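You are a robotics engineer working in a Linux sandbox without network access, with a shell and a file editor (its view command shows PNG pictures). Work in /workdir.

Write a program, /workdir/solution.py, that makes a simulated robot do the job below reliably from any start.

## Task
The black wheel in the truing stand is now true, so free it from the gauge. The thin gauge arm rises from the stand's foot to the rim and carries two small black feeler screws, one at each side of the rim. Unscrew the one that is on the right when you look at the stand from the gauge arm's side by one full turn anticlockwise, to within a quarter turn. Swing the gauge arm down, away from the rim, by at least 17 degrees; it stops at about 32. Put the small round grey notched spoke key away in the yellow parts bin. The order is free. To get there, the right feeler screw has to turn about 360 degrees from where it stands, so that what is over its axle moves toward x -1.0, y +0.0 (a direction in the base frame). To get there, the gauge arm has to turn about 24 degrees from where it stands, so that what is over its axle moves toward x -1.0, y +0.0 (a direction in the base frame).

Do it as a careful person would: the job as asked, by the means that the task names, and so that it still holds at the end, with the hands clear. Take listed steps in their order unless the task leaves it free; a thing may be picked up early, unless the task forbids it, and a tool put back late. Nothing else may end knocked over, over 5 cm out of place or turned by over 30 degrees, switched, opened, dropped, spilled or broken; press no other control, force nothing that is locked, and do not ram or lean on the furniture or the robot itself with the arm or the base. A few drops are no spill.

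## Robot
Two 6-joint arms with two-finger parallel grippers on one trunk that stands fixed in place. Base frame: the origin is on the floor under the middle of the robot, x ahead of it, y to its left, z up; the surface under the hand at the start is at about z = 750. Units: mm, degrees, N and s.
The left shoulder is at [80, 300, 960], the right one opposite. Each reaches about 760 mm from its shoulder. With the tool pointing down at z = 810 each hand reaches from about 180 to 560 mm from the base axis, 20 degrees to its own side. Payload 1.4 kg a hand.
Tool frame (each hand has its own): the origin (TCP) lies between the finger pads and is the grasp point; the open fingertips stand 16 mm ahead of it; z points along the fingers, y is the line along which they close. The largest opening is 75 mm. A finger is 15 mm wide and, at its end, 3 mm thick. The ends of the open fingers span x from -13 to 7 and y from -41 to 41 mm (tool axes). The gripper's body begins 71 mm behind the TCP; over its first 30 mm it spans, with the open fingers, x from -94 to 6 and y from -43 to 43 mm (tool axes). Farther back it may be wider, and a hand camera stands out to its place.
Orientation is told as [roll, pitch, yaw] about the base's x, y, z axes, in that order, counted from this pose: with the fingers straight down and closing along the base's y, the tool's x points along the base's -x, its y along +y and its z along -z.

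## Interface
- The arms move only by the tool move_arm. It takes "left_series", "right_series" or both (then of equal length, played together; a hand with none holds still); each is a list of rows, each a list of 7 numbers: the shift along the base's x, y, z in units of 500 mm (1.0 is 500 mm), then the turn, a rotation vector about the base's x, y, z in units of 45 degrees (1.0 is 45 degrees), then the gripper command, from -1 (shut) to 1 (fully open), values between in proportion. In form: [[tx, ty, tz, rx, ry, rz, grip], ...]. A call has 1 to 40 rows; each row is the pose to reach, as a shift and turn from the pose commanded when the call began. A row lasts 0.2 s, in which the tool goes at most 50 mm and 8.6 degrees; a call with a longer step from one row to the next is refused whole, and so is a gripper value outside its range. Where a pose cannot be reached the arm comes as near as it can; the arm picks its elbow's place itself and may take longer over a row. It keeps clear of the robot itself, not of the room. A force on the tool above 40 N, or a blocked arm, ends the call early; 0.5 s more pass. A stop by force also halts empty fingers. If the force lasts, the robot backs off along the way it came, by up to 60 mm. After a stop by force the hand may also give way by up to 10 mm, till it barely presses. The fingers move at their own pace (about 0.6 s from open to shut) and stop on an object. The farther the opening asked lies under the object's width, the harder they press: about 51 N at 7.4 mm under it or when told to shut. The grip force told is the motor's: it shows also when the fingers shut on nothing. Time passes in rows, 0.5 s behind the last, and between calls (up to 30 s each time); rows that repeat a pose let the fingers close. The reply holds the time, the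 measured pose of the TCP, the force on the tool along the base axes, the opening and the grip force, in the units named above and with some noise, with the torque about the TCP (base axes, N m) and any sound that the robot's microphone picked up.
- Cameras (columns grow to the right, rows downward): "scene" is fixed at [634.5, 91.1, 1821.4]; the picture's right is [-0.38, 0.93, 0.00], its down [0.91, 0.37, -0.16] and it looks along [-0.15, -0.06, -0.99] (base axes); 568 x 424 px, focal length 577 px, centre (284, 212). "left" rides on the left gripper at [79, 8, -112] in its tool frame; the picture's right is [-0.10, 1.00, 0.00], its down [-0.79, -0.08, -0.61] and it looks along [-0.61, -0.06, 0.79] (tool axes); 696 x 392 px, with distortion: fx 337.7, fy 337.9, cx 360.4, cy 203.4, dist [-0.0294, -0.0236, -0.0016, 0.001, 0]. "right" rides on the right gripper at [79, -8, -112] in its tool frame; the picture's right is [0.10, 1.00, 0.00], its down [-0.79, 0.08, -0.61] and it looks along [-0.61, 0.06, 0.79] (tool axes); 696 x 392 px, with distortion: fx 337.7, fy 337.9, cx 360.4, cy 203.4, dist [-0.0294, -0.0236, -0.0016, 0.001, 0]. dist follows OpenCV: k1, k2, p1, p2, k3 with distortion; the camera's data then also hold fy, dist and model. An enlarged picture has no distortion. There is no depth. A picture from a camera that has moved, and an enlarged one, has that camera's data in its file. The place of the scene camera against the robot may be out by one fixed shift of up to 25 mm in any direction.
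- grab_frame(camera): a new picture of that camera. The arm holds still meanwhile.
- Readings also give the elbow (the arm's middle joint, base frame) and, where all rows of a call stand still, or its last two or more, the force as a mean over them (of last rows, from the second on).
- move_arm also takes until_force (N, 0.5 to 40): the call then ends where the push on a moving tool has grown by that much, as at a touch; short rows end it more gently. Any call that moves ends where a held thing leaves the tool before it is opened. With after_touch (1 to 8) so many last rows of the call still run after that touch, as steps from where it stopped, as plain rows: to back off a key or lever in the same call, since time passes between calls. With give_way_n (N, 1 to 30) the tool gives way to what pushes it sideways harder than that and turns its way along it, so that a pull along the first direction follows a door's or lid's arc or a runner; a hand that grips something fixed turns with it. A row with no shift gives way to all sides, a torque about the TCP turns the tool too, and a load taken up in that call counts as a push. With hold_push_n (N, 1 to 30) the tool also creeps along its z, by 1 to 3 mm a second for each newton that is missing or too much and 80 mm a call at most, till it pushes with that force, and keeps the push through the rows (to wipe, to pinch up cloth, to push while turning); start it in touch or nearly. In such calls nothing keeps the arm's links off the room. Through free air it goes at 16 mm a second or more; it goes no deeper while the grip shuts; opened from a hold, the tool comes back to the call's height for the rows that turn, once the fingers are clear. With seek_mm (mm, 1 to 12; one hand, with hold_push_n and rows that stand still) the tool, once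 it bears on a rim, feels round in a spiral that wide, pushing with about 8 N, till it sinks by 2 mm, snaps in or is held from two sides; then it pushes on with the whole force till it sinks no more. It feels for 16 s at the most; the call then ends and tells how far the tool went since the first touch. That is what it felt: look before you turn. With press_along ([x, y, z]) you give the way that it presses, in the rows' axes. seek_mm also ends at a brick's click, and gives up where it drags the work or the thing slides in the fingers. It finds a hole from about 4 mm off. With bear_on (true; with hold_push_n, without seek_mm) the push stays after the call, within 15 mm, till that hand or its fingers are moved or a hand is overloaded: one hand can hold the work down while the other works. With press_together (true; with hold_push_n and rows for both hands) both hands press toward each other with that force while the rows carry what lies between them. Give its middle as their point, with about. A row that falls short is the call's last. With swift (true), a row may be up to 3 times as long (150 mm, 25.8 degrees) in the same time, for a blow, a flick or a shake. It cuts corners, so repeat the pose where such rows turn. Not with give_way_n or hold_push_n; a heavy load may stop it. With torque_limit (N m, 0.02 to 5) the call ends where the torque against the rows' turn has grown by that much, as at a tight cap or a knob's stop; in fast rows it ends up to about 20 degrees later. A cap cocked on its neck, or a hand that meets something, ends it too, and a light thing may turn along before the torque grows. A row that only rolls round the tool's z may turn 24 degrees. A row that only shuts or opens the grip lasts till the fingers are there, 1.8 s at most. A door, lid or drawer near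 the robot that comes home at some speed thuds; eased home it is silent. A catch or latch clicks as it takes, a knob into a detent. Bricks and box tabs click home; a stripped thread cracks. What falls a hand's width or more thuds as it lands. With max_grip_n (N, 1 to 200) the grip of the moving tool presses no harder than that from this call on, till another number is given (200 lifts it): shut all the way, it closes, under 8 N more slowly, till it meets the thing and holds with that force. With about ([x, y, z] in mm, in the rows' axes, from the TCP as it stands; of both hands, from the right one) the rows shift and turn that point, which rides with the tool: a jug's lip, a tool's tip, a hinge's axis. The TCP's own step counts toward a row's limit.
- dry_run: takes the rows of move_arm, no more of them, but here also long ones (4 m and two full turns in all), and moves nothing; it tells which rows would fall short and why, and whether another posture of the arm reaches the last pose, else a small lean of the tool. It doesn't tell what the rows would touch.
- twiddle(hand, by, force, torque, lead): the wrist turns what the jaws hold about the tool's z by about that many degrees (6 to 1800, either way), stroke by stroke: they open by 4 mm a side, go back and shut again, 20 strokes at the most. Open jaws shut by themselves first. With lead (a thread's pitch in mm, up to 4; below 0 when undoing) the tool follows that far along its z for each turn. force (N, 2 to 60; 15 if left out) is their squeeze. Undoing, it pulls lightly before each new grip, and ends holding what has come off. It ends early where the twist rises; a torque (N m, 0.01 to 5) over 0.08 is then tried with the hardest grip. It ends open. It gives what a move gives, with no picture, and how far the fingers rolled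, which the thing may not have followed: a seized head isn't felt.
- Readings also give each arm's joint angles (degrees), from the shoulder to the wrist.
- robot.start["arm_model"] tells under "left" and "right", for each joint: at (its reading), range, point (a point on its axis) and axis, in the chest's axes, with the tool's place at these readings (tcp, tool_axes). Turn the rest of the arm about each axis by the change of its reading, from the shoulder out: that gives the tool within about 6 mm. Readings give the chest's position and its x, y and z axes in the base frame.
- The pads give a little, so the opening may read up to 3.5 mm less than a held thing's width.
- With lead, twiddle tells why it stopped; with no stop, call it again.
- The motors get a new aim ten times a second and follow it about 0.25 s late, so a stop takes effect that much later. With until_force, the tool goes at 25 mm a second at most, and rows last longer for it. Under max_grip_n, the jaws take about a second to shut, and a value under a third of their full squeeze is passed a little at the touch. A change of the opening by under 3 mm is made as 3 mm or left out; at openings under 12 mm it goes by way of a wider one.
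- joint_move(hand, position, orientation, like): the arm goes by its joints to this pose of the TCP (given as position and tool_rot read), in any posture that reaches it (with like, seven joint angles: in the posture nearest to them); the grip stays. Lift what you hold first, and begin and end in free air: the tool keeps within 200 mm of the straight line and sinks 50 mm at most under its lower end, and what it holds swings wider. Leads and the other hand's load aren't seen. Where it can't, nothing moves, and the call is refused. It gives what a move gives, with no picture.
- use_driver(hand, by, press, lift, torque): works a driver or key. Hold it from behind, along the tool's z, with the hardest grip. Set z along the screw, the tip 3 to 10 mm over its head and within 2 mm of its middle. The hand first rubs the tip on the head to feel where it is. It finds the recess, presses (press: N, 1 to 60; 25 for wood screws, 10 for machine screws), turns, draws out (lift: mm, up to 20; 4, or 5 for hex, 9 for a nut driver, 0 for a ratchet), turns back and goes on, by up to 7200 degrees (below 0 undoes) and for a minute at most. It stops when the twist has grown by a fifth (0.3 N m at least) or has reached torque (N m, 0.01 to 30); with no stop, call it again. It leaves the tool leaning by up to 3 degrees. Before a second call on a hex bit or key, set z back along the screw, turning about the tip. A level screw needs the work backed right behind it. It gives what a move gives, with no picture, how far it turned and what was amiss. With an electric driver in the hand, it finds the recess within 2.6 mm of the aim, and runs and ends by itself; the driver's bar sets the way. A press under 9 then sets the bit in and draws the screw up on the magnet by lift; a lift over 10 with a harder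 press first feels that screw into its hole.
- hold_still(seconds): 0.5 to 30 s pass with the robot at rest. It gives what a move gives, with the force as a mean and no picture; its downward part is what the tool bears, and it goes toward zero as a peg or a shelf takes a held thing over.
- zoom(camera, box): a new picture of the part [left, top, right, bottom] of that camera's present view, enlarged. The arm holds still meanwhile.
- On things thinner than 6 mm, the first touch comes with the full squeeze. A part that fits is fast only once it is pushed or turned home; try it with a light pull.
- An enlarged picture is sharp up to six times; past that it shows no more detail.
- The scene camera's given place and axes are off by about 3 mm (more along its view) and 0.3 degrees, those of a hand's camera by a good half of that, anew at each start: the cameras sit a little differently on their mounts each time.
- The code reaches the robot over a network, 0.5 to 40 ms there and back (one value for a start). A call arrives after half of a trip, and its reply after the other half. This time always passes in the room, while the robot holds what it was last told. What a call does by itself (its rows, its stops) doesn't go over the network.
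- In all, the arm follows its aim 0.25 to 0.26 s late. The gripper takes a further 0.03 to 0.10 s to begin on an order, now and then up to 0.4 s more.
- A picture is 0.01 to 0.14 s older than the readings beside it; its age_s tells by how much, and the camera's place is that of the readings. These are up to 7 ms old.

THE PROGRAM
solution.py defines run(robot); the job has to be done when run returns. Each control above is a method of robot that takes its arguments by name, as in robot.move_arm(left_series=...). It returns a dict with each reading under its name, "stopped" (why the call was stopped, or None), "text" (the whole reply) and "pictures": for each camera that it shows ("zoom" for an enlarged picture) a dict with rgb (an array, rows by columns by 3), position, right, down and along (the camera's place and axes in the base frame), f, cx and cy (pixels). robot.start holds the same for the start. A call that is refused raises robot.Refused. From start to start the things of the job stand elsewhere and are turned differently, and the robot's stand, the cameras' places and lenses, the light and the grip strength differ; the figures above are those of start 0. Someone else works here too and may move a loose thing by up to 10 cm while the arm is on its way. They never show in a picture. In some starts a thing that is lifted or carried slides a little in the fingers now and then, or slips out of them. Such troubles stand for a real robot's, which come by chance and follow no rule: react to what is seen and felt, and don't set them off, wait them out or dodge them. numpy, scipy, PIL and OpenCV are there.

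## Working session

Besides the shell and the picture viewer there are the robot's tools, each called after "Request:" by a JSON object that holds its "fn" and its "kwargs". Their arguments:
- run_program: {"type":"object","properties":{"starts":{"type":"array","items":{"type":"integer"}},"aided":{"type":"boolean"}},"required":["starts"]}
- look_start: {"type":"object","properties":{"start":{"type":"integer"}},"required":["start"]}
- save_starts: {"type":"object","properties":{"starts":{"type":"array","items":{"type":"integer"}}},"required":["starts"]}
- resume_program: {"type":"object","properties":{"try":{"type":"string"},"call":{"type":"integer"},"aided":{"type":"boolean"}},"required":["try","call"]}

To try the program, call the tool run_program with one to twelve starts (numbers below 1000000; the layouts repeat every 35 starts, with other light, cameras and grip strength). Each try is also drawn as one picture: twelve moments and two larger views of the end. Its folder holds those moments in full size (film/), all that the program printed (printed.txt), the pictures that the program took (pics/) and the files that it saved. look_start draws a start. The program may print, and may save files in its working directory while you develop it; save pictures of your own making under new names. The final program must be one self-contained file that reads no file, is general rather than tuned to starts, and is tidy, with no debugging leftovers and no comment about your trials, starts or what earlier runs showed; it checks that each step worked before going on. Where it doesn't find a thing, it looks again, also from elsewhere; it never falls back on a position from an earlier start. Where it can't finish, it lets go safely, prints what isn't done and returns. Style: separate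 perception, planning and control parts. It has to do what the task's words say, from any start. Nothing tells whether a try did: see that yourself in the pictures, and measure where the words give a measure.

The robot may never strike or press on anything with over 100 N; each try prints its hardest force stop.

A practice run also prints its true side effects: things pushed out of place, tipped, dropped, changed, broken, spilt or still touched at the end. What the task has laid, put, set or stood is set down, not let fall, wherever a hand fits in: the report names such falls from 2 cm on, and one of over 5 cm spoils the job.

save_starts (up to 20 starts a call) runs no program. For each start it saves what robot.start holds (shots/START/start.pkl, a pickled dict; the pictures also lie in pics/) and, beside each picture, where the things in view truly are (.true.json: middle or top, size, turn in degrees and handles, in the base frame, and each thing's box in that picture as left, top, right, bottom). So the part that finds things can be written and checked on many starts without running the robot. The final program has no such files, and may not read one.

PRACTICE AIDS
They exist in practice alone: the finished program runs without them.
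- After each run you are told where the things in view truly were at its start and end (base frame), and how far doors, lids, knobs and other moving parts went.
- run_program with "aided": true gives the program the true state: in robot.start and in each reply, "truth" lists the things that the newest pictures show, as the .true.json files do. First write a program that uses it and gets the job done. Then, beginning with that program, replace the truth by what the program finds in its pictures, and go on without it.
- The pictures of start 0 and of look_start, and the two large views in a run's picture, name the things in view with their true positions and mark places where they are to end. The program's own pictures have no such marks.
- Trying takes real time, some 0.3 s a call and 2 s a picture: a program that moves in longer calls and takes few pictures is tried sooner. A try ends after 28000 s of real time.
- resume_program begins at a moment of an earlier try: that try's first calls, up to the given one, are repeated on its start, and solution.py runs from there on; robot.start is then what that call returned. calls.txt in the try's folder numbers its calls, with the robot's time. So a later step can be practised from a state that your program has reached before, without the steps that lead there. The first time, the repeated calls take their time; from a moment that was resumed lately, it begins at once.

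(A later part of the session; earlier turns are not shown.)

```bash
cd /workdir/dev; cat p2_vision.py
```

```text
# ======================================================================================
# Perception
# ======================================================================================

class View:
    """A picture with its pinhole camera; hidden marks where the robot's own hand is in the way."""

    def __init__(self, picture):
        left, _, right = np.linalg.svd(np.column_stack([picture[name] for name in ("right", "down", "along")]))
        self.pose = Pose(np.array(picture["position"], float), left @ right)
        self.focal = picture["f"]
        self.centre = np.array([picture["cx"], picture["cy"]]) - 0.5
        self.rgb = np.asarray(picture["rgb"], np.float32)
        self.size = np.array(self.rgb.shape[1::-1])
        self.hidden = np.zeros(self.rgb.shape[:2], np.uint8)

    def hide(self, pieces):
        for piece in pieces:
            hull = cv2.convexHull(np.round(np.clip(self.project(piece), -3e4, 3e4)).astype(np.int32))
            cv2.fillConvexPoly(self.hidden, hull, 1)
            cv2.polylines(self.hidden, [hull], True, 1, int(np.ceil(3 * self.scale(piece.mean(axis=0)))))

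    def silhouette(self, thing):
        pixels = np.round(8 * np.clip(self.project(thing.corners()), -3e3, 3e3)).astype(np.int32)
        mask = np.zeros_like(self.hidden)
        for a, b in thing.shape.spans:
            cv2.fillConvexPoly(mask, cv2.convexHull(pixels[a:b]), 1, shift=3)
        return mask > self.hidden

    def project(self, points):
        local = self.pose.to_local(points)
        return self.centre + self.focal * local[..., :2] / np.maximum(local[..., 2:], 1)

    def ray(self, pixels):
        offsets = (np.asarray(pixels, float) - self.centre) / self.focal
        return offsets @ self.pose.axes[:, :2].T + self.pose.axes[:, 2]

    def at_height(self, pixels, z):
        ray = self.ray(pixels)
        return self.pose.position + ray * (z - self.pose.position[2]) / np.minimum(ray[..., 2:], -1e-3)

    def scale(self, point):
        """Pixels per mm at a point."""
        return self.focal / max(self.pose.to_local(point)[2], 40)

    def contains(self, pixels, margin=0):
        return np.all((pixels >= margin) & (pixels <= self.size - 1 - margin), axis=-1)

    def nearest(self, image, pixels):
        at = np.clip(np.round(pixels), 0, self.size - 1).astype(int)
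        return image[at[..., 1], at[..., 0]]

    def shows(self, points):
        pixels = self.project(points)
        return self.contains(pixels) & (self.nearest(self.hidden, pixels) == 0)

    def log_colours(self, blur):
        return np.log(cv2.GaussianBlur(self.rgb, (0, 0), blur) + 12).transpose(2, 0, 1)

    # Cues: images that are high on a thing and lower around it, whatever the exposure.
    @cached_property
    def dark(self):
        return -self.log_colours(0.8).mean(axis=0)

    @cached_property
    def grey(self):
        red, _, blue = self.log_colours(1.2)
        return 3 * (blue - red)

    @cached_property
    def yellow(self):
        red, green, blue = self.log_colours(0.8)
        return 2 * (green - blue) - 2 * np.abs(red - green)

    @cached_property
    def is_yellow(self):
        return (self.yellow > np.percentile(self.yellow, 15) + 0.6) & (self.hidden == 0)

    @cached_property
    def yellow_patches(self):
        """Masks of the largest yellow patches, with their holes filled."""
        contours, _ = cv2.findContours(self.is_yellow.astype(np.uint8), cv2.RETR_EXTERNAL, cv2.CHAIN_APPROX_SIMPLE)
        return [cv2.drawContours(np.zeros_like(self.hidden), [contour], 0, 1, cv2.FILLED) > self.hidden
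                for contour in sorted(contours, key=cv2.contourArea)[-4:]]


class Outline(namedtuple("Outline", "first second part piece pixels normals")):
    """Points on a thing's silhouette, each a part of the way from a first to a second corner."""

    def on(self, corners):
        return corners[..., self.first, :] * (1 - self.part) + corners[..., self.second, :] * self.part


Found = namedtuple("Found", "thing score")
score_of = attrgetter("score")
GOOD_FIT, SURE_FIT = 0.55, 0.72
GOOD_COVER = 0.93
NUDGE = 0.01


def outline_of(view, thing, spacing):
    """Evenly spaced points on the visible silhouette of a thing."""
    corners = thing.corners()
    pixels = view.project(corners)
    depth = view.pose.to_local(corners)[:, 2]
    covered = view.hidden.copy()
    edges = [np.zeros((0, 3), int)]
    for piece, (a, b) in enumerate(thing.shape.spans):
        own = pixels[a:b]
        if depth[a:b].min() < 20 or (own.max(axis=0) < 0).any() or (own.min(axis=0) > view.size).any():
            continue
        hull = a + cv2.convexHull(own.astype(np.float32), returnPoints=False)[:, 0]
        cv2.fillConvexPoly(covered, np.round(8 * pixels[hull]).astype(np.int32), 1, shift=3)
        edges.append(np.column_stack([hull, np.roll(hull, -1), np.full(len(hull), piece)]))
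    edges = np.vstack(edges)
    sides = pixels[edges[:, 1]] - pixels[edges[:, 0]]
    lengths = np.linalg.norm(sides, axis=1)
    stations = np.arange(spacing / 2, lengths.sum() - 1e-6, spacing)
    index = np.searchsorted(np.cumsum(lengths), stations)
    part = 1 - (np.cumsum(lengths)[index] - stations) / lengths[index]
    first, second, piece = edges[index].T
    points = pixels[first] + part[:, None] * sides[index]
    normals = sides[index, ::-1] * [1, -1] / lengths[index, None]
    part = part * depth[first] / (part * depth[first] + (1 - part) * depth[second])
    keep = view.contains(points, 4) & (view.nearest(view.hidden, points) == 0)
    for distance in (2, 4):
        keep &= view.nearest(covered, points + distance * normals) == 0
    return Outline(first[keep], second[keep], part[keep, None], piece[keep], points[keep], normals[keep])


def find_edges(view, cue, outline, reach):
    """For each outline point: the offset along its normal to the best falling edge, and that edge's weight."""
    span = 1 + int(reach / 8)
    steps = np.arange(-reach - span - 1, reach + span + 2)
    at = outline.pixels[:, None] + steps[:, None] * outline.normals[:, None]
    profile = map_coordinates(getattr(view, cue), [at[..., 1], at[..., 0]], order=1, mode="nearest")
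    clear = view.nearest(view.hidden, at) == 0
    fall = (profile[:, :-2 * span] - profile[:, 2 * span:]) * clear[:, :-2 * span] * clear[:, 2 * span:]
    before, here, after = fall[:, :-2], fall[:, 1:-1], fall[:, 2:]
    offsets = steps[span + 1:-span - 1]
    merit = np.sqrt(np.clip(here, 0, 0.6)) * (here >= before) * (here >= after) * np.exp(-(offsets / reach) ** 2)
    best = np.arange(len(merit)), merit.argmax(axis=1)
    bend = np.minimum(before[best] - 2 * here[best] + after[best], -1e-6)
    offset = offsets[best[1]] + np.clip((before[best] - after[best]) / (2 * bend), -0.5, 0.5)
    return offset, np.clip(here[best] / 0.15, 0, 1) * (merit[best] > 0)


def agreement(views, cue, thing, pieces=None, tolerance=0.5):
    """The share of the thing's outline that lies on an edge in the pictures."""
    hits = []
    for view in views:
        outline = outline_of(view, thing, 3)
        allowed = max(1.3, tolerance * view.scale(thing.anchor))
        offset, weight = find_edges(view, cue, outline, int(2 * allowed) + 2)
        hit = weight * (np.abs(offset) < allowed)
        hits.append(hit if pieces is None else hit[np.isin(outline.piece, pieces)])
    hits = np.concatenate(hits)
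    return hits.sum() / max(len(hits), 25)


def nudged_corners(prior, change):
    return np.array([prior.adjusted(change + step).corners() for step in NUDGE * np.eye(len(change))])


def fit_outline(views, cue, prior, spread, reaches, start=None):
    """Adjust a thing till its outline lies on the pictures' edges.

    spread is the prior's uncertainty in each entry of the adjustment; reaches tells, for each round,
    how far in mm an edge is sought.
    """
    spread = np.asarray(spread, float)
    change = np.zeros(len(spread)) if start is None else np.array(start, float)
    for reach_mm in reaches:
        thing = prior.adjusted(change)
        nudged = nudged_corners(prior, change)
        matrix, vector = np.diag(spread ** -2), -change * spread ** -2
        for view in views:
            outline = outline_of(view, thing, 4)
            reach = int(np.clip(reach_mm * view.scale(thing.anchor), 2, 40))
            offset, weight = find_edges(view, cue, outline, reach)
            weight *= 0.25 / (1 + (3 * offset / reach) ** 2) / max(1, reach / 4) ** 2
            slopes = ((view.project(outline.on(nudged)) - outline.pixels) * outline.normals).sum(axis=-1) / NUDGE
            matrix += (slopes * weight) @ slopes.T
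            vector += (slopes * weight) @ offset
        change += np.linalg.solve(matrix, vector)
    return prior.adjusted(change)


def peaks(score, count, apart):
    """Indices of the highest local maxima of an array."""
    tops = np.argwhere((score == maximum_filter(score, apart, mode="nearest")) & (score > 0))
    return tops[np.argsort(-score[tuple(tops.T)])[:count]]


def search_outline(view, cue, prior, spread, blurs):
    """The adjustment that lays a thing's outline on blurred edges; the parts near its anchor count most."""
    outline = outline_of(view, prior, 4)
    if len(outline.pixels) < 10:
        return np.zeros(len(spread))
    points = outline.on(prior.corners())
    weights = np.cumsum(1 / (1 + (np.linalg.norm(points - prior.anchor, axis=1) / 30) ** 2) + 0.08)
    chosen = np.searchsorted(weights, np.linspace(0, weights[-1], 152)[1:-1])
    slopes = (outline.on(nudged_corners(prior, np.zeros(len(spread)))) - points)[:, chosen] / NUDGE

    def merit(changes, blur):
        image = cv2.GaussianBlur(getattr(view, cue), (0, 0), blur)
        rise = np.stack(np.gradient(image)[::-1], axis=-1) * blur
        rise /= np.linalg.norm(rise, axis=-1, keepdims=True) + 0.25
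        rise[view.hidden > 0] = 0
        rise[[0, -1]] = rise[:, [0, -1]] = 0
        pixels = view.project(points[chosen] + np.tensordot(changes, slopes, 1))
        fall = -(view.nearest(rise, pixels) * outline.normals[chosen]).sum(axis=-1)
        return fall.mean(axis=-1) - 0.003 * ((changes / spread) ** 2).sum(axis=1)

    return evolve(merit, spread, blurs, 1300)


def locate(view, cue, prior, spread, judge, sure):
    """The thing near a prior that judge scores best; searches widely and closely by turns until it is sure."""
    def attempt(start, extent, blurs):
        fit = fit_outline([view], cue, start, extent, (5, 4, 3, 2, 1.5, 1),
                          search_outline(view, cue, start, extent, blurs))
        return Found(fit, judge(fit))

    spread = np.asarray(spread, float)
    narrow = spread * np.where(np.arange(len(spread)) < 3, 0.4, 0.7)
    best = Found(prior, 0.0)
    for blurs in ((12, 9, 7, 5, 4, 3), (8, 6, 5, 4, 3, 2), (5, 5, 4, 4, 3, 2), (12, 9, 7, 5, 4, 3)):
        best = max(best, attempt(prior, spread, blurs), key=score_of)
        best = max(best, attempt(best.thing, narrow, (5, 4, 4, 3, 2, 2)), key=score_of)
        if best.score > sure:
            break
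    return best


def stand_guesses(view, count):
    """Places and headings of the stand, gauge arm up, at which the rim and knobs fall on thin dark things."""
    level = Stand.upright(np.zeros(2), 0.0)
    scale = view.scale(view.at_height(view.size / 2, level.knob[2])) if view.ray(view.size / 2)[2] < -0.7 else 1.0

    def thin(width):
        disc = cv2.getStructuringElement(cv2.MORPH_ELLIPSE, (2 * int(width * scale / 2) + 1,) * 2)
        image = np.clip(cv2.morphologyEx(view.dark, cv2.MORPH_TOPHAT, disc) / 0.7, 0, 1) - 0.45
        image[view.hidden > 0] = 0
        image[[0, -1]] = image[:, [0, -1]] = 0
        return image

    band = thin(75)
    rim = level.pose.to_base(lathe([(RIM_RADIUS, 0)], 60)[:, 0] + WHEEL_CENTRE)
    knobs = level.pose.to_base([SCREW_AXIS + offset * Y for offset in (-50, -34, 34, 50)])
    beside = np.vstack([knobs[[0, 3]] + shift for shift in (-26 * X, 26 * X)] + [knobs[[0, 3]] + [-22 * Y, 22 * Y]])
    flanks = np.vstack([rim[rim[:, 2] > 1100] + offset * level.axis for offset in (-32, 32)])
    points = np.vstack([rim, knobs, beside, flanks])
    weights = np.r_[np.ones(len(rim)), [5, 3, 3, 5], np.full(len(beside), -1.5), np.full(len(flanks), -0.4)]
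    xs, ys, yaws = np.arange(100, 900, 8.0), np.arange(-900, 900, 8.0), np.arange(-120, 121, 4.0)
    grid = np.stack(np.meshgrid(xs, ys, [0.0], indexing="ij"), axis=-1)[:, :, 0]
    likely = view.nearest(band, view.project(grid + level.knob[2] * Z)) > 0
    score = np.zeros((len(xs), len(ys), len(yaws)))
    for index, yaw in enumerate(yaws):
        pixels = view.project(grid[likely][:, None] + points @ turn(Z, yaw).T)
        score[likely, index] = view.nearest(band, pixels) @ weights
    return [Stand.upright(np.array([xs[i], ys[j]]), yaws[k]) for i, j, k in peaks(score, count, 9)]


def stand_score(views, stand):
    return (agreement(views, "dark", stand, Stand.SCREW_PIECES) + agreement(views, "dark", stand)) / 2


def fit_stand(camera, wide, prior, shift, angles, swing):
    """The stand near a prior that is off by about shift (mm), angles and swing (degrees)."""
    spread = np.r_[[shift] * 3, np.broadcast_to(angles, 3), swing, 0.01]
    rough, score = locate(wide, "dark", prior, spread, lambda fit: stand_score([wide], fit), SURE_FIT)
    if score < GOOD_FIT - 0.15 or not wide.shows(rough.knob):
        return Found(rough, 0.0)
    views = [wide, camera.enlarged(wide, rough.knob + 8 * rough.axis, 30)]
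    spread[-1] = 0.5
    fine = fit_outline(views, "dark", rough, spread, (2, 1.5, 1, 0.7, 0.5))
    return Found(fine, stand_score(views, fine))


def find_stand(camera):
    """The stand, gauge arm up, anywhere in a camera's view."""
    whole = camera.view()
    best = Found(None, GOOD_FIT)
    for guess in stand_guesses(whole, 6):
        wide = camera.enlarged(whole, guess.pose.to_base(SCREW_AXIS + [70, 0, -40]), 190)
        best = max(best, fit_stand(camera, wide, guess, 12, (camera.TILT, camera.TILT, 4), 0.05), key=score_of)
        if best.score > SURE_FIT:
            break
    return best.thing and Stand.upright(best.thing.pose.to_base(SCREW_AXIS)[:2], heading(best.thing.axis) - 90)


def bin_guesses(view):
    """Bins laid over the large yellow patches of a picture."""
    guesses = []
    for patch in view.yellow_patches:
        rim = view.at_height(np.argwhere(patch)[:, ::-1], TABLE_Z + BIN_HEIGHT - 30)[:, :2].astype(np.float32)
        centre, size, yaw = cv2.minAreaRect(rim)
        if min(size) > 60 and max(size) < 450:
            guesses += [Bin.at(centre, yaw + quarter) for quarter in (0, 90)]
    return guesses


def yellow_under(view, mask):
    """The yellow patches that lie largely within a mask, as one."""
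    within = [patch for patch in view.yellow_patches if (patch & mask).sum() > 0.3 * patch.sum()]
    return np.any([np.zeros_like(mask)] + within, axis=0)


def bin_score(view, parts_bin):
    """How well the bin and the yellow in a picture cover each other; its outer walls may look yellow or dull."""
    whole, inside = view.silhouette(parts_bin), view.silhouette(BinMouth(parts_bin.pose))
    patch = yellow_under(view, whole)
    return (patch & whole).sum() / max((patch | inside).sum(), 1)


def outside_by(view, patch):
    """For each pixel, how far it lies outside the visible border of a patch; below zero inside."""
    return np.where(patch, 1.2 - distance_transform_edt(patch | view.hidden), distance_transform_edt(~patch) + 0.2)


def fit_patch(view, distance, prior, spread, change):
    """Adjust the bin till its mouth lies within a patch and its outer walls reach to the patch's border."""
    def bodies(change):
        parts_bin = prior.adjusted(change)
        return BinMouth(parts_bin.pose), parts_bin

    def misfit(change, outlines, tolerance):
        pixels = (view.project(outline.on(body.corners())) for outline, body in zip(outlines, bodies(change)))
        mouth, walls = (map_coordinates(distance, at.T[::-1], order=1, mode="nearest") for at in pixels)
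        misses = np.r_[np.maximum(mouth, 0), np.minimum(walls, 0.15 * walls)] / tolerance
        return np.r_[np.sign(misses) * np.sqrt(np.log1p(misses ** 2)), 2 * change / spread]

    for tolerance in (8, 4, 2, 1):
        outlines = [outline_of(view, body, 5) for body in bodies(change)]
        change = least_squares(misfit, change, x_scale=spread, max_nfev=12, args=(outlines, tolerance)).x
    fit = prior.adjusted(change)
    return Found(fit, bin_score(view, fit))


def fit_bin(view, prior, shift, angles):
    """The bin near a prior, with its low front at either end."""
    spread = np.r_[[shift] * 3, np.broadcast_to(angles, 3)]
    distance = outside_by(view, yellow_under(view, view.silhouette(prior)))
    starts = np.vstack([np.zeros(6), 0.6 * spread * RANDOM.normal(size=(5, 6))])
    same, turned_round = (max((fit_patch(view, distance, either, spread, start) for start in starts), key=score_of)
                          for either in (prior, prior.reversed()))
    return turned_round if turned_round.score > same.score + 0.002 else same


def find_bin(camera):
    """The bin anywhere in a camera's view, with what lies in it."""
    whole = camera.view()
    for guess in sorted(bin_guesses(whole), key=lambda guess: -bin_score(whole, guess))[:3]:
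        view = camera.enlarged(whole, guess.anchor + 60 * Z, 180)
        seen, cover = fit_bin(view, guess, 16, (camera.TILT, camera.TILT, 6))
        if cover > GOOD_COVER:
            return Bin.at(seen.anchor, seen.yaw)._replace(contents=bin_contents(view, seen))
    return None


def bin_contents(view, parts_bin):
    """Points of the bin's floor, in its frame, at which something other than the floor is seen."""
    local = lattice((-64, 64), (-100, 92), [BIN_FLOOR], 4)
    floor = parts_bin.pose.to_base(local)
    pixels = view.project(floor)
    seen = view.shows(floor) & parts_bin.encloses(view.at_height(pixels, parts_bin.anchor[2] + BIN_HEIGHT))
    return local[seen & ~view.nearest(view.is_yellow, pixels)]


def key_guesses(view, centre, radius, count):
    """Places within a radius of a point at which a grey ring of the key's size lies flat."""
    step = 1.5 if radius < 200 else 2.0
    line = np.arange(-radius - 30, radius + 30, step)
    plane = np.stack(np.meshgrid(line, line, [0.0], indexing="ij"), axis=-1)[:, :, 0] + centre + KEY_HEIGHT * Z
    pixels = view.project(plane).astype(np.float32)
    image = cv2.remap(view.grey, pixels[..., 0], pixels[..., 1], cv2.INTER_LINEAR, borderMode=cv2.BORDER_REPLICATE)
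    xs, ys = np.meshgrid(*[np.arange(-18, 19) * step] * 2, indexing="ij")
    sector = (np.degrees(np.arctan2(ys, xs)) % 360) // 45

    def mean(inner, outer, index):
        kernel = (np.hypot(xs, ys) >= inner) & (np.hypot(xs, ys) <= outer) & (sector == index)
        return cv2.filter2D(image, -1, (kernel / kernel.sum()).astype(np.float32))

    contrast = np.sort([mean(12, 17, index) - np.maximum(mean(2, 9, index), mean(21, 26, index))
                        for index in range(8)], axis=0)
    score = (contrast[1:5].mean(axis=0) - 0.03) * view.shows(plane)
    return [Key.at(plane[i, j], z=centre[2]) for i, j in peaks(score, count, 15)]


def fit_key(view, guess, rise, tilt):
    """The key near a guess whose height is off by about rise (mm)."""
    key = fit_outline([view], "grey", guess, (rise + 4, rise + 4, rise, tilt, tilt, 0.01), (4, 3, 2, 1.5, 1, 1, 0.7))
    return Found(key, agreement([view], "grey", key, tolerance=0.8))


def find_key(camera, centre, radius, rise):
    """The key within a radius of a point that is as high, to about rise, as what it lies on."""
    whole = camera.view()
    for guess in key_guesses(whole, centre, radius, 4):
        found = fit_key(camera.enlarged(whole, guess.anchor, 32), guess, rise, camera.TILT)
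        if found.score > GOOD_FIT:
            return found.thing
    return None


def find_fingertips(view, tool):
    """Where the open fingers appear in the tool's frame, which is how far its camera is off."""
    view.hidden[:] = 0
    view.hide([tool.to_base(Fingertips.ROOTS)])
    tips = fit_outline([view], "dark", Fingertips(tool), (2, 2, 2, 0.01, 0.01, 0.01), (6, 5, 4, 3, 2, 1, 1))
    return tool.to_local(tips.anchor) if agreement([view], "dark", tips) > GOOD_FIT else np.zeros(3)
```

```bash
cd /workdir/dev; cat p3_planning.py p4_control.py
```

```text
# ======================================================================================
# Planning
# ======================================================================================

class Kinematics:
    """The six joints of one arm; skew turns the tool axes that the joints give into the true ones."""

    UPPER_ARM, FOREARM, WRIST_LINK = np.array([[264.0, 0, 0], [245.0, 0, 60.0], [74.0, 0, 0]])
    WRIST_TO_TCP = np.array([44.0, 0, 166.3])
    SHOULDER_RADIUS = 20.0
    LOW = np.array([-148.0, -88, 0, -88, 2, -118])
    HIGH = np.array([173.0, 118, 175, 88, 178, 118])

    def __init__(self, sign):
        self.sign = sign
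        self.base = np.array([60.0, 300.0 * sign, 960.0])
        self.skew = np.eye(3)

    def solve(self, pose):
        """The joint angles of a tool pose, or of a stack of them, and how much farther the arm could stretch."""
        axes = pose.axes @ self.skew.T
        wrist = pose.position - axes @ self.WRIST_TO_TCP - self.base
        swivel = heading(wrist)
        tool_x, tool_y, tool_z = (turn(Z, -swivel) @ axes).T
        dip = np.arctan2(-tool_z[2], tool_z[0])
        roll = np.arctan2(tool_y[0] * np.sin(dip) + tool_y[2] * np.cos(dip),
                          -tool_x[0] * np.sin(dip) - tool_x[2] * np.cos(dip))
        upper, fore, link = np.linalg.norm([self.UPPER_ARM, self.FOREARM, self.WRIST_LINK], axis=1)
        out = np.hypot(wrist[..., 0], wrist[..., 1]) - link * np.cos(dip) - self.SHOULDER_RADIUS
        up = wrist[..., 2] + link * np.sin(dip)
        bend = np.arccos(np.clip((out ** 2 + up ** 2 - upper ** 2 - fore ** 2) / (2 * upper * fore), -1, 1))
        rise = np.arctan2(up, out) + np.arctan2(fore * np.sin(bend), upper + fore * np.cos(bend))
        elbow = bend + np.arctan2(self.FOREARM[2], self.FOREARM[0])
        joints = np.degrees([-self.sign * np.radians(swivel), np.pi / 2 - rise, elbow,
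                             (dip + rise - elbow + np.pi) % (2 * np.pi) - np.pi,
                             np.pi / 2 + self.sign * np.arcsin(np.clip(tool_z[1], -1, 1)), -self.sign * roll])
        return joints.T, upper + fore - np.hypot(out, up)

    def joints(self, pose):
        return self.solve(pose)[0]

    def pose(self, joints):
        axes = turn(Z, -self.sign * joints[0])
        position = self.base + self.SHOULDER_RADIUS * axes[:, 0]
        for angle, link in zip(joints[1:4] - [90, 0, 0], (self.UPPER_ARM, self.FOREARM, self.WRIST_LINK)):
            axes = axes @ turn(Y, angle)
            position = position + axes @ link
        axes = axes @ turn(Z, self.sign * (joints[4] - 90)) @ turn(X, -self.sign * joints[5]) @ turn(Y, 90)
        return Pose(position + axes @ self.WRIST_TO_TCP, axes @ self.skew)

    def margins(self, stack):
        """By how many degrees the joints stay within their ranges at each pose; 3 mm of stretch count as one."""
        joints, slack = self.solve(stack)
        return np.column_stack([joints - self.LOW, self.HIGH - joints, slack / 3 - 1]).min(axis=1)

    def margin(self, poses):
        return self.margins(Pose.stack(poses)).min()

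    def path(self, start, goal):
        """Poses on the way along which all joints turn evenly."""
        first, last = self.joints(start), self.joints(goal)
        count = int(np.abs(last - first).max() / 6) + 1
        while True:
            path = [self.pose(joints) for joints in np.linspace(first, last, count + 1)]
            if (np.array([a.gap(b) for a, b in zip(path, path[1:])]) < (36, 7)).all():
                return path[1:]
            count += 1

    def folded(self, swivel, tilt=12):
        """The hand drawn in and raised, with the arm turned to a heading."""
        return Pose(self.base + turn(Z, swivel) @ [270, 0, 80], downward_axes(swivel, tilt))

    def parked(self):
        return self.folded(90 * self.sign)


class Surroundings:
    """The things that a hand has to keep clear of; for that hand they all appear shifted by offset."""

    def __init__(self, things, offset=0.0):
        self.things, self.offset = [thing for thing in things if thing], offset

    def clearances(self, stack, points):
        """At each pose, the least distance of tool points from the things, and of all but the fingers from the table."""
        placed = stack.position[:, None] - self.offset + points @ stack.axes.transpose(0, 2, 1)
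        above_table = np.minimum(placed[:, points[:, 2] < -30, 2] - TABLE_Z, Solid.FAR)
        return np.hstack([above_table] + [thing.distance(placed) for thing in self.things]).min(axis=1)

    def clearance(self, poses, points):
        return self.clearances(Pose.stack(poses), points).min()


def straight_path(start, goal, step=30.0, step_angle=6.0):
    distance, angle = start.gap(goal)
    count = int(max(distance / step, angle / step_angle)) + 1
    return [start.toward(goal, part) for part in np.arange(1, count + 1) / count]


def arc_path(start, centre, axis, degrees, step):
    count = int(abs(degrees) / step) + 1
    return [start.turned(centre, turn(axis, angle)) for angle in np.linspace(0, degrees, count + 1)]


def plan_route(kinematics, surroundings, start, goal, width):
    """The first way between two poses that keeps well clear, else the clearest one."""
    def above(pose):
        return pose.shifted(max(0.0, TABLE_Z + 220 - pose.position[2]) * Z)

    def drawn_in(pose):
        return kinematics.folded(-kinematics.sign * kinematics.joints(pose)[0])

    points = hand_points(width)
    wanted = surroundings.clearance([start, goal], points) - 3
    routes = []
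    for stops in ([], [above(goal)], [above(start), above(goal)], [drawn_in(goal), above(goal)],
                  [above(start), drawn_in(start), drawn_in(goal), above(goal)], [drawn_in(start), drawn_in(goal)]):
        stops = [start] + [stop for stop in stops if kinematics.margin([stop]) > 4] + [goal]
        path = [pose for a, b in zip(stops, stops[1:]) for pose in kinematics.path(a, b)]
        routes.append((surroundings.clearance(path, points), path))
        if routes[-1][0] >= wanted:
            break
    clearance, path = max(routes, key=lambda route: route[0])
    if clearance < 6:
        raise Trouble("no clear way for the arm")
    return path


def downward_axes(yaw, tilt, lean=0.0):
    """Tool axes with the fingers down; tilt swings them away from the camera's side, lean sideways."""
    return turn(Z, yaw) @ turn(Y, -tilt) @ turn(X, lean) @ TOOL_DOWN


class Reach(namedtuple("Reach", "top bottom")):
    """A straight way down for the tool, given in the frame of the thing that it leads to."""

    def at(self, thing, part):
        """The tool pose a part of the way up from the bottom."""
        local = self.bottom.toward(self.top, part)
        return Pose(thing.pose.to_base(local.position), thing.pose.axes @ local.axes)


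LEAST_ROOM, AMPLE_ROOM = 5.0, 22.0
REACH_HEIGHT = 160.0
KEY_OPENING, RELEASE_OPENING = 56.0, 44.0


def key_grips(undersides, axes):
    """A stack of tool poses with the lowest part of the fingertips beside the middle of the key's underside."""
    tips = axes @ block((-5.5, 5.5), (-KEY_RADIUS, KEY_RADIUS), [FINGERTIP]).T
    return Pose(undersides - np.column_stack([tips[:, :2].mean(axis=2), tips[:, 2].min(axis=1)]), axes)


def plan_reach(kinematics, surroundings, thing, points, bounds, cost):
    """The way down to a spot on a thing that gives the hand and the joints most room for its cost, or None.

    bounds limit the spot's x and y and the hand's tilt and lean; cost judges these four.
    """
    outward = turn(Z, heading(thing.anchor - kinematics.base))

    def poses(choices, part):
        x, y, tilt, lean, yaw, back, aside, raised = choices
        spots = thing.pose.to_base(np.column_stack([x, y, np.full(len(x), thing.FLOOR)]))
        bottom = key_grips(spots, outward @ downward_axes(yaw, tilt, lean))
        way = np.column_stack([-back, aside, np.full(len(x), REACH_HEIGHT)]) @ outward.T
        return Pose(bottom.position + part * way, bottom.axes @ turn(Y, -part * raised))

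    def room_and_margin(choices):
        margin = np.minimum(*(kinematics.margins(poses(choices, part)) for part in (0, 1)))
        room, near = np.zeros(len(margin)), margin > -5
        for part in (0, 0.12, 0.3, 0.55, 0.9) if near.any() else ():
            clear = surroundings.clearances(poses(choices[:, near], part), points)
            room[near] = np.minimum(room[near], clear) if part else clear
        return room, margin

    def off_sight(stack):
        """By how many degrees the camera misses having the thing just ahead of the fingers."""
        x, _, z = (((thing.anchor - stack.position)[:, None] @ stack.axes)[:, 0] - CAMERA_ON_TOOL).T
        return np.maximum(np.abs(np.degrees(np.arctan2(-x, z)) - 23) - 6, 0)

    def loss(choices):
        room, margin = room_and_margin(choices)
        awkward = np.hypot(*choices[5:7]) / 50 + np.abs(choices[7]) / 15 + np.abs(choices[4]) / 50
        awkward += cost(*choices[:4]) + off_sight(poses(choices, 1)) / 5
        return awkward - np.minimum(room, AMPLE_ROOM) - 2 * np.minimum(margin, 5 + margin / 25)

    results = []
    for yaws in 2 * [(-50, 50), (-140, -50), (50, 140)]:
        results.append(differential_evolution(loss, bounds + [yaws, (-40, 100), (-60, 60), (-25, 30)], popsize=12,
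                                              maxiter=45, seed=RANDOM, polish=False, vectorized=True,
                                              updating="deferred"))
        best = min(results, key=attrgetter("fun")).x[:, None]
        room, margin = room_and_margin(best)
        if len(results) >= 3 and room > 15 and margin > 4:
            break
    if room < LEAST_ROOM or margin < 1:
        return None
    ends = (poses(best, part) for part in (1, 0))
    return Reach(*(Pose(thing.pose.to_local(end.position[0]), thing.pose.axes.T @ end.axes[0]) for end in ends))


def plan_pick(kinematics, surroundings, key):
    sight = np.linspace(CAMERA_ON_TOOL, [0, 0, 0], 15)
    return plan_reach(kinematics, surroundings, key, np.vstack([hand_points(KEY_OPENING), sight]),
                      [(0, 0), (0, 0), (-25, 45), (0, 0)], lambda x, y, tilt, lean: np.abs(tilt) / 5)


def plan_place(kinematics, surroundings, parts_bin):
    """How to lay the key on the bin's floor, beside what lies there if the hand has room for that."""
    def cost(x, y, tilt, lean):
        free = np.hypot(x - parts_bin.contents[:, :1], y - parts_bin.contents[:, 1:2]).min(axis=0, initial=100)
        return np.clip(KEY_RADIUS + 20 - free, 0, 24) / 6 + np.abs(tilt) / 15 + np.abs(lean) / 10

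    key = lathe([(KEY_RADIUS - 5, FINGERTIP - 3)], 12)[:, 0, [0, 2, 1]]
    return plan_reach(kinematics, surroundings, parts_bin, np.vstack([hand_points(RELEASE_OPENING), key]),
                      [(-40, 40), (-82, 82), (-30, 50), (-30, 30)], cost)


KNOB_ON_PADS = np.array([-1.0, 0.0, 7.0])
KnobPlan = namedtuple("KnobPlan", "slant pitch merit")


def knob_grip(stand, plan):
    """The tool on the right knob, slanted from the screw's axis and pitched about it."""
    axes = stand.pose.axes @ turn(Y, plan.pitch) @ turn(Z, -plan.slant) @ np.column_stack([-X, Z, Y])
    return Pose(stand.knob - axes @ KNOB_ON_PADS, axes)


def swing_path(stand, grip, degrees):
    return arc_path(grip, stand.pose.position, -stand.axis, degrees, 2.0)


def unscrew_path(stand, grip, degrees):
    return arc_path(grip, stand.knob, -stand.axis, degrees, 5.0)


def plan_knob_move(kinematics, stand, path_for, degrees):
    """The grip that leaves the joints most room in a move with the knob, or None."""
    plans = []
    for slant, pitch in product((45, 60, 75, 90), np.arange(0, 100, 3.0)):
        path = path_for(stand, knob_grip(stand, KnobPlan(slant, pitch, 0)), degrees)
        margin = kinematics.margin(path[::4] + path[-1:])
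        if margin > 2:
            plans.append(KnobPlan(slant, pitch, min(margin, 20) - slant / 10 - abs(pitch - 45) / 30))
    return max(plans, key=attrgetter("merit"), default=None)


# ======================================================================================
# Control
# ======================================================================================

class Camera:
    """A camera of the robot, giving pictures without distortion; its axes are off by about TILT degrees."""

    TILT = 0.3

    def __init__(self, robot, name):
        self.robot, self.name = robot, name
        self.lens = View(robot.start["pictures"][name])

    def _take(self, box):
        return View(self.robot.zoom(camera=self.name, box=box)["pictures"]["zoom"])

    def view(self):
        return self._take([0, 0, *self.lens.size.tolist()])

    def enlarged(self, earlier, point, radius):
        """A picture of a radius (mm) round a point, aimed by an earlier view from the same place."""
        self.lens.pose, size = earlier.pose, self.lens.size
        half = size / 2 * np.clip(2 * radius * self.lens.scale(point) / size[1], 1 / 6, 1)
        centre = np.clip(self.lens.project(point), half, size - half)
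        return self._take([int(round(value)) for value in np.r_[centre - half, centre + half]])


class Arm(Camera):
    """One arm with its gripper and camera. Its joints are soft, so the command leads them by their friction."""

    TILT = 3.0
    MOST_LEAD = 60.0
    FRICTION = np.array([0.12, 0.65, 0.3, 0.25, 0.18, 0.2])

    def __init__(self, robot, name, sign):
        super().__init__(robot, name)
        self.kinematics = Kinematics(sign)
        self._read(robot.start)
        self.command, self.opening = self.pose, FULL_OPENING
        self.camera_error = np.zeros(3)

    def _read(self, reply):
        rotation = Rotation.from_euler("xyz", reply[f"{self.name}_tool_rot"], degrees=True).as_matrix()
        self.pose = Pose(np.array(reply[f"{self.name}_position"], float), rotation @ TOOL_DOWN @ self.kinematics.skew)
        self.width = reply[f"{self.name}_width"]

    def _take(self, box):
        view = super()._take(box)
        axes = self.pose.axes
        view.pose = view.pose.turned(self.pose.position, axes @ self.kinematics.skew @ axes.T)
        view.pose = view.pose.shifted(-axes @ self.camera_error)
        view.hide([self.pose.to_base(piece) for piece in hand_pieces(self.width, self.opening == 0)])
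        return view

    def calibrate_camera(self):
        self.camera_error += find_fingertips(self.view(), self.pose)

    def align(self, seen, true_axes):
        """Correct the tool's axes by a thing whose true axes are known; gives that thing, corrected too."""
        rotation = true_axes @ seen.pose.axes.T
        change = self.pose.axes.T @ rotation @ self.pose.axes
        if np.linalg.norm(turn_vector(self.kinematics.skew @ change)) > 12:
            return seen
        self.kinematics.skew = self.kinematics.skew @ change
        self.pose, self.command = (Pose(pose.position, pose.axes @ change) for pose in (self.pose, self.command))
        return seen._replace(pose=seen.pose.turned(self.pose.position, rotation))

    def _play(self, commands):
        for first in range(0, len(commands), 40):
            batch = commands[first:first + 40]
            rows = [np.r_[(pose.position - self.command.position) / 500,
                          turn_vector(pose.axes @ self.command.axes.T) / 45,
                          2 * self.opening / FULL_OPENING - 1].tolist() for pose in batch]
            reply = self.robot.move_arm(**{f"{self.name}_series": rows})
            self._read(reply)
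            stopped = reply["stopped"] or "short by" in reply["text"] and "a pose is out of reach"
            self.command = self.pose if stopped else batch[-1]
            if stopped:
                raise Trouble(f"the {self.name} arm didn't get there: {stopped}")

    def follow(self, path):
        joints = np.array([self.kinematics.joints(pose) for pose in [self.pose] + path])
        lead, commands = np.zeros(6), [self.command]
        for step, aim in zip(np.diff(joints, axis=0), joints[1:]):
            lead = np.clip(lead + 8 * step, -self.FRICTION, self.FRICTION)
            commands += straight_path(commands[-1], self.kinematics.pose(aim + lead), 48, 8.4)
        self._play(commands[1:] + commands[-1:])

    def move(self, goal, step=25.0):
        self.follow(straight_path(self.pose, goal, step))

    def leave(self, near, far):
        """Draw back, slowly at first."""
        self.follow(straight_path(self.pose, near, 8) + straight_path(near, far, 18))

    def settle(self, goal):
        """Make up for what the soft joints leave of a move through free air."""
        aim = self.kinematics.joints(goal)
        for _ in range(3):
            if self.pose.gap(goal)[0] < 1.2:
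                return
            present = self.kinematics.joints(self.pose)
            way, lead = np.sign(aim - present), self.kinematics.joints(self.command) - present
            lead = np.where(np.abs(aim - present) > 0.05, way * np.maximum(way * lead, self.FRICTION), lead / 2)
            command = self.kinematics.pose(aim + lead)
            self._play(straight_path(self.command, command) + [command])

    def insist(self, goal, way):
        """Push on along a way till the hand has brought something stiff to the goal."""
        for _ in range(5):
            lag = (goal.position - self.pose.position) @ way
            if lag < 4 or (self.command.position - self.pose.position) @ way > self.MOST_LEAD:
                return
            command = self.command.shifted(min(lag, 15) * way)
            self._play(straight_path(self.command, command, 4) + [command])

    def relax(self):
        """Stop pressing."""
        self._play(straight_path(self.command, self.pose, 10))

    def feel_down(self, depth):
        """Lower the hand in short steps till it lags behind them, then ease off; tells whether it touched."""
        start = self.pose
        for step in np.arange(3, depth, 3):
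            self.follow([start.shifted(-step * Z)])
            if step - (start.position - self.pose.position)[2] > 4.5:
                self.relax()
                return True
        return False

    def jump(self, goal):
        """Go by the robot's own joint motion, which also tells exactly what is commanded."""
        rotation = Rotation.from_matrix(goal.axes @ self.kinematics.skew.T @ TOOL_DOWN)
        self._read(self.robot.joint_move(hand=self.name, position=goal.position.tolist(),
                                         orientation=rotation.as_euler("xyz", degrees=True).tolist()))
        self.command = goal

    def set_opening(self, opening):
        self.opening = opening
        self._play([self.command] * 4)

    def holds(self, width):
        return self.opening == 0 and -6 < self.width - width < 4
```

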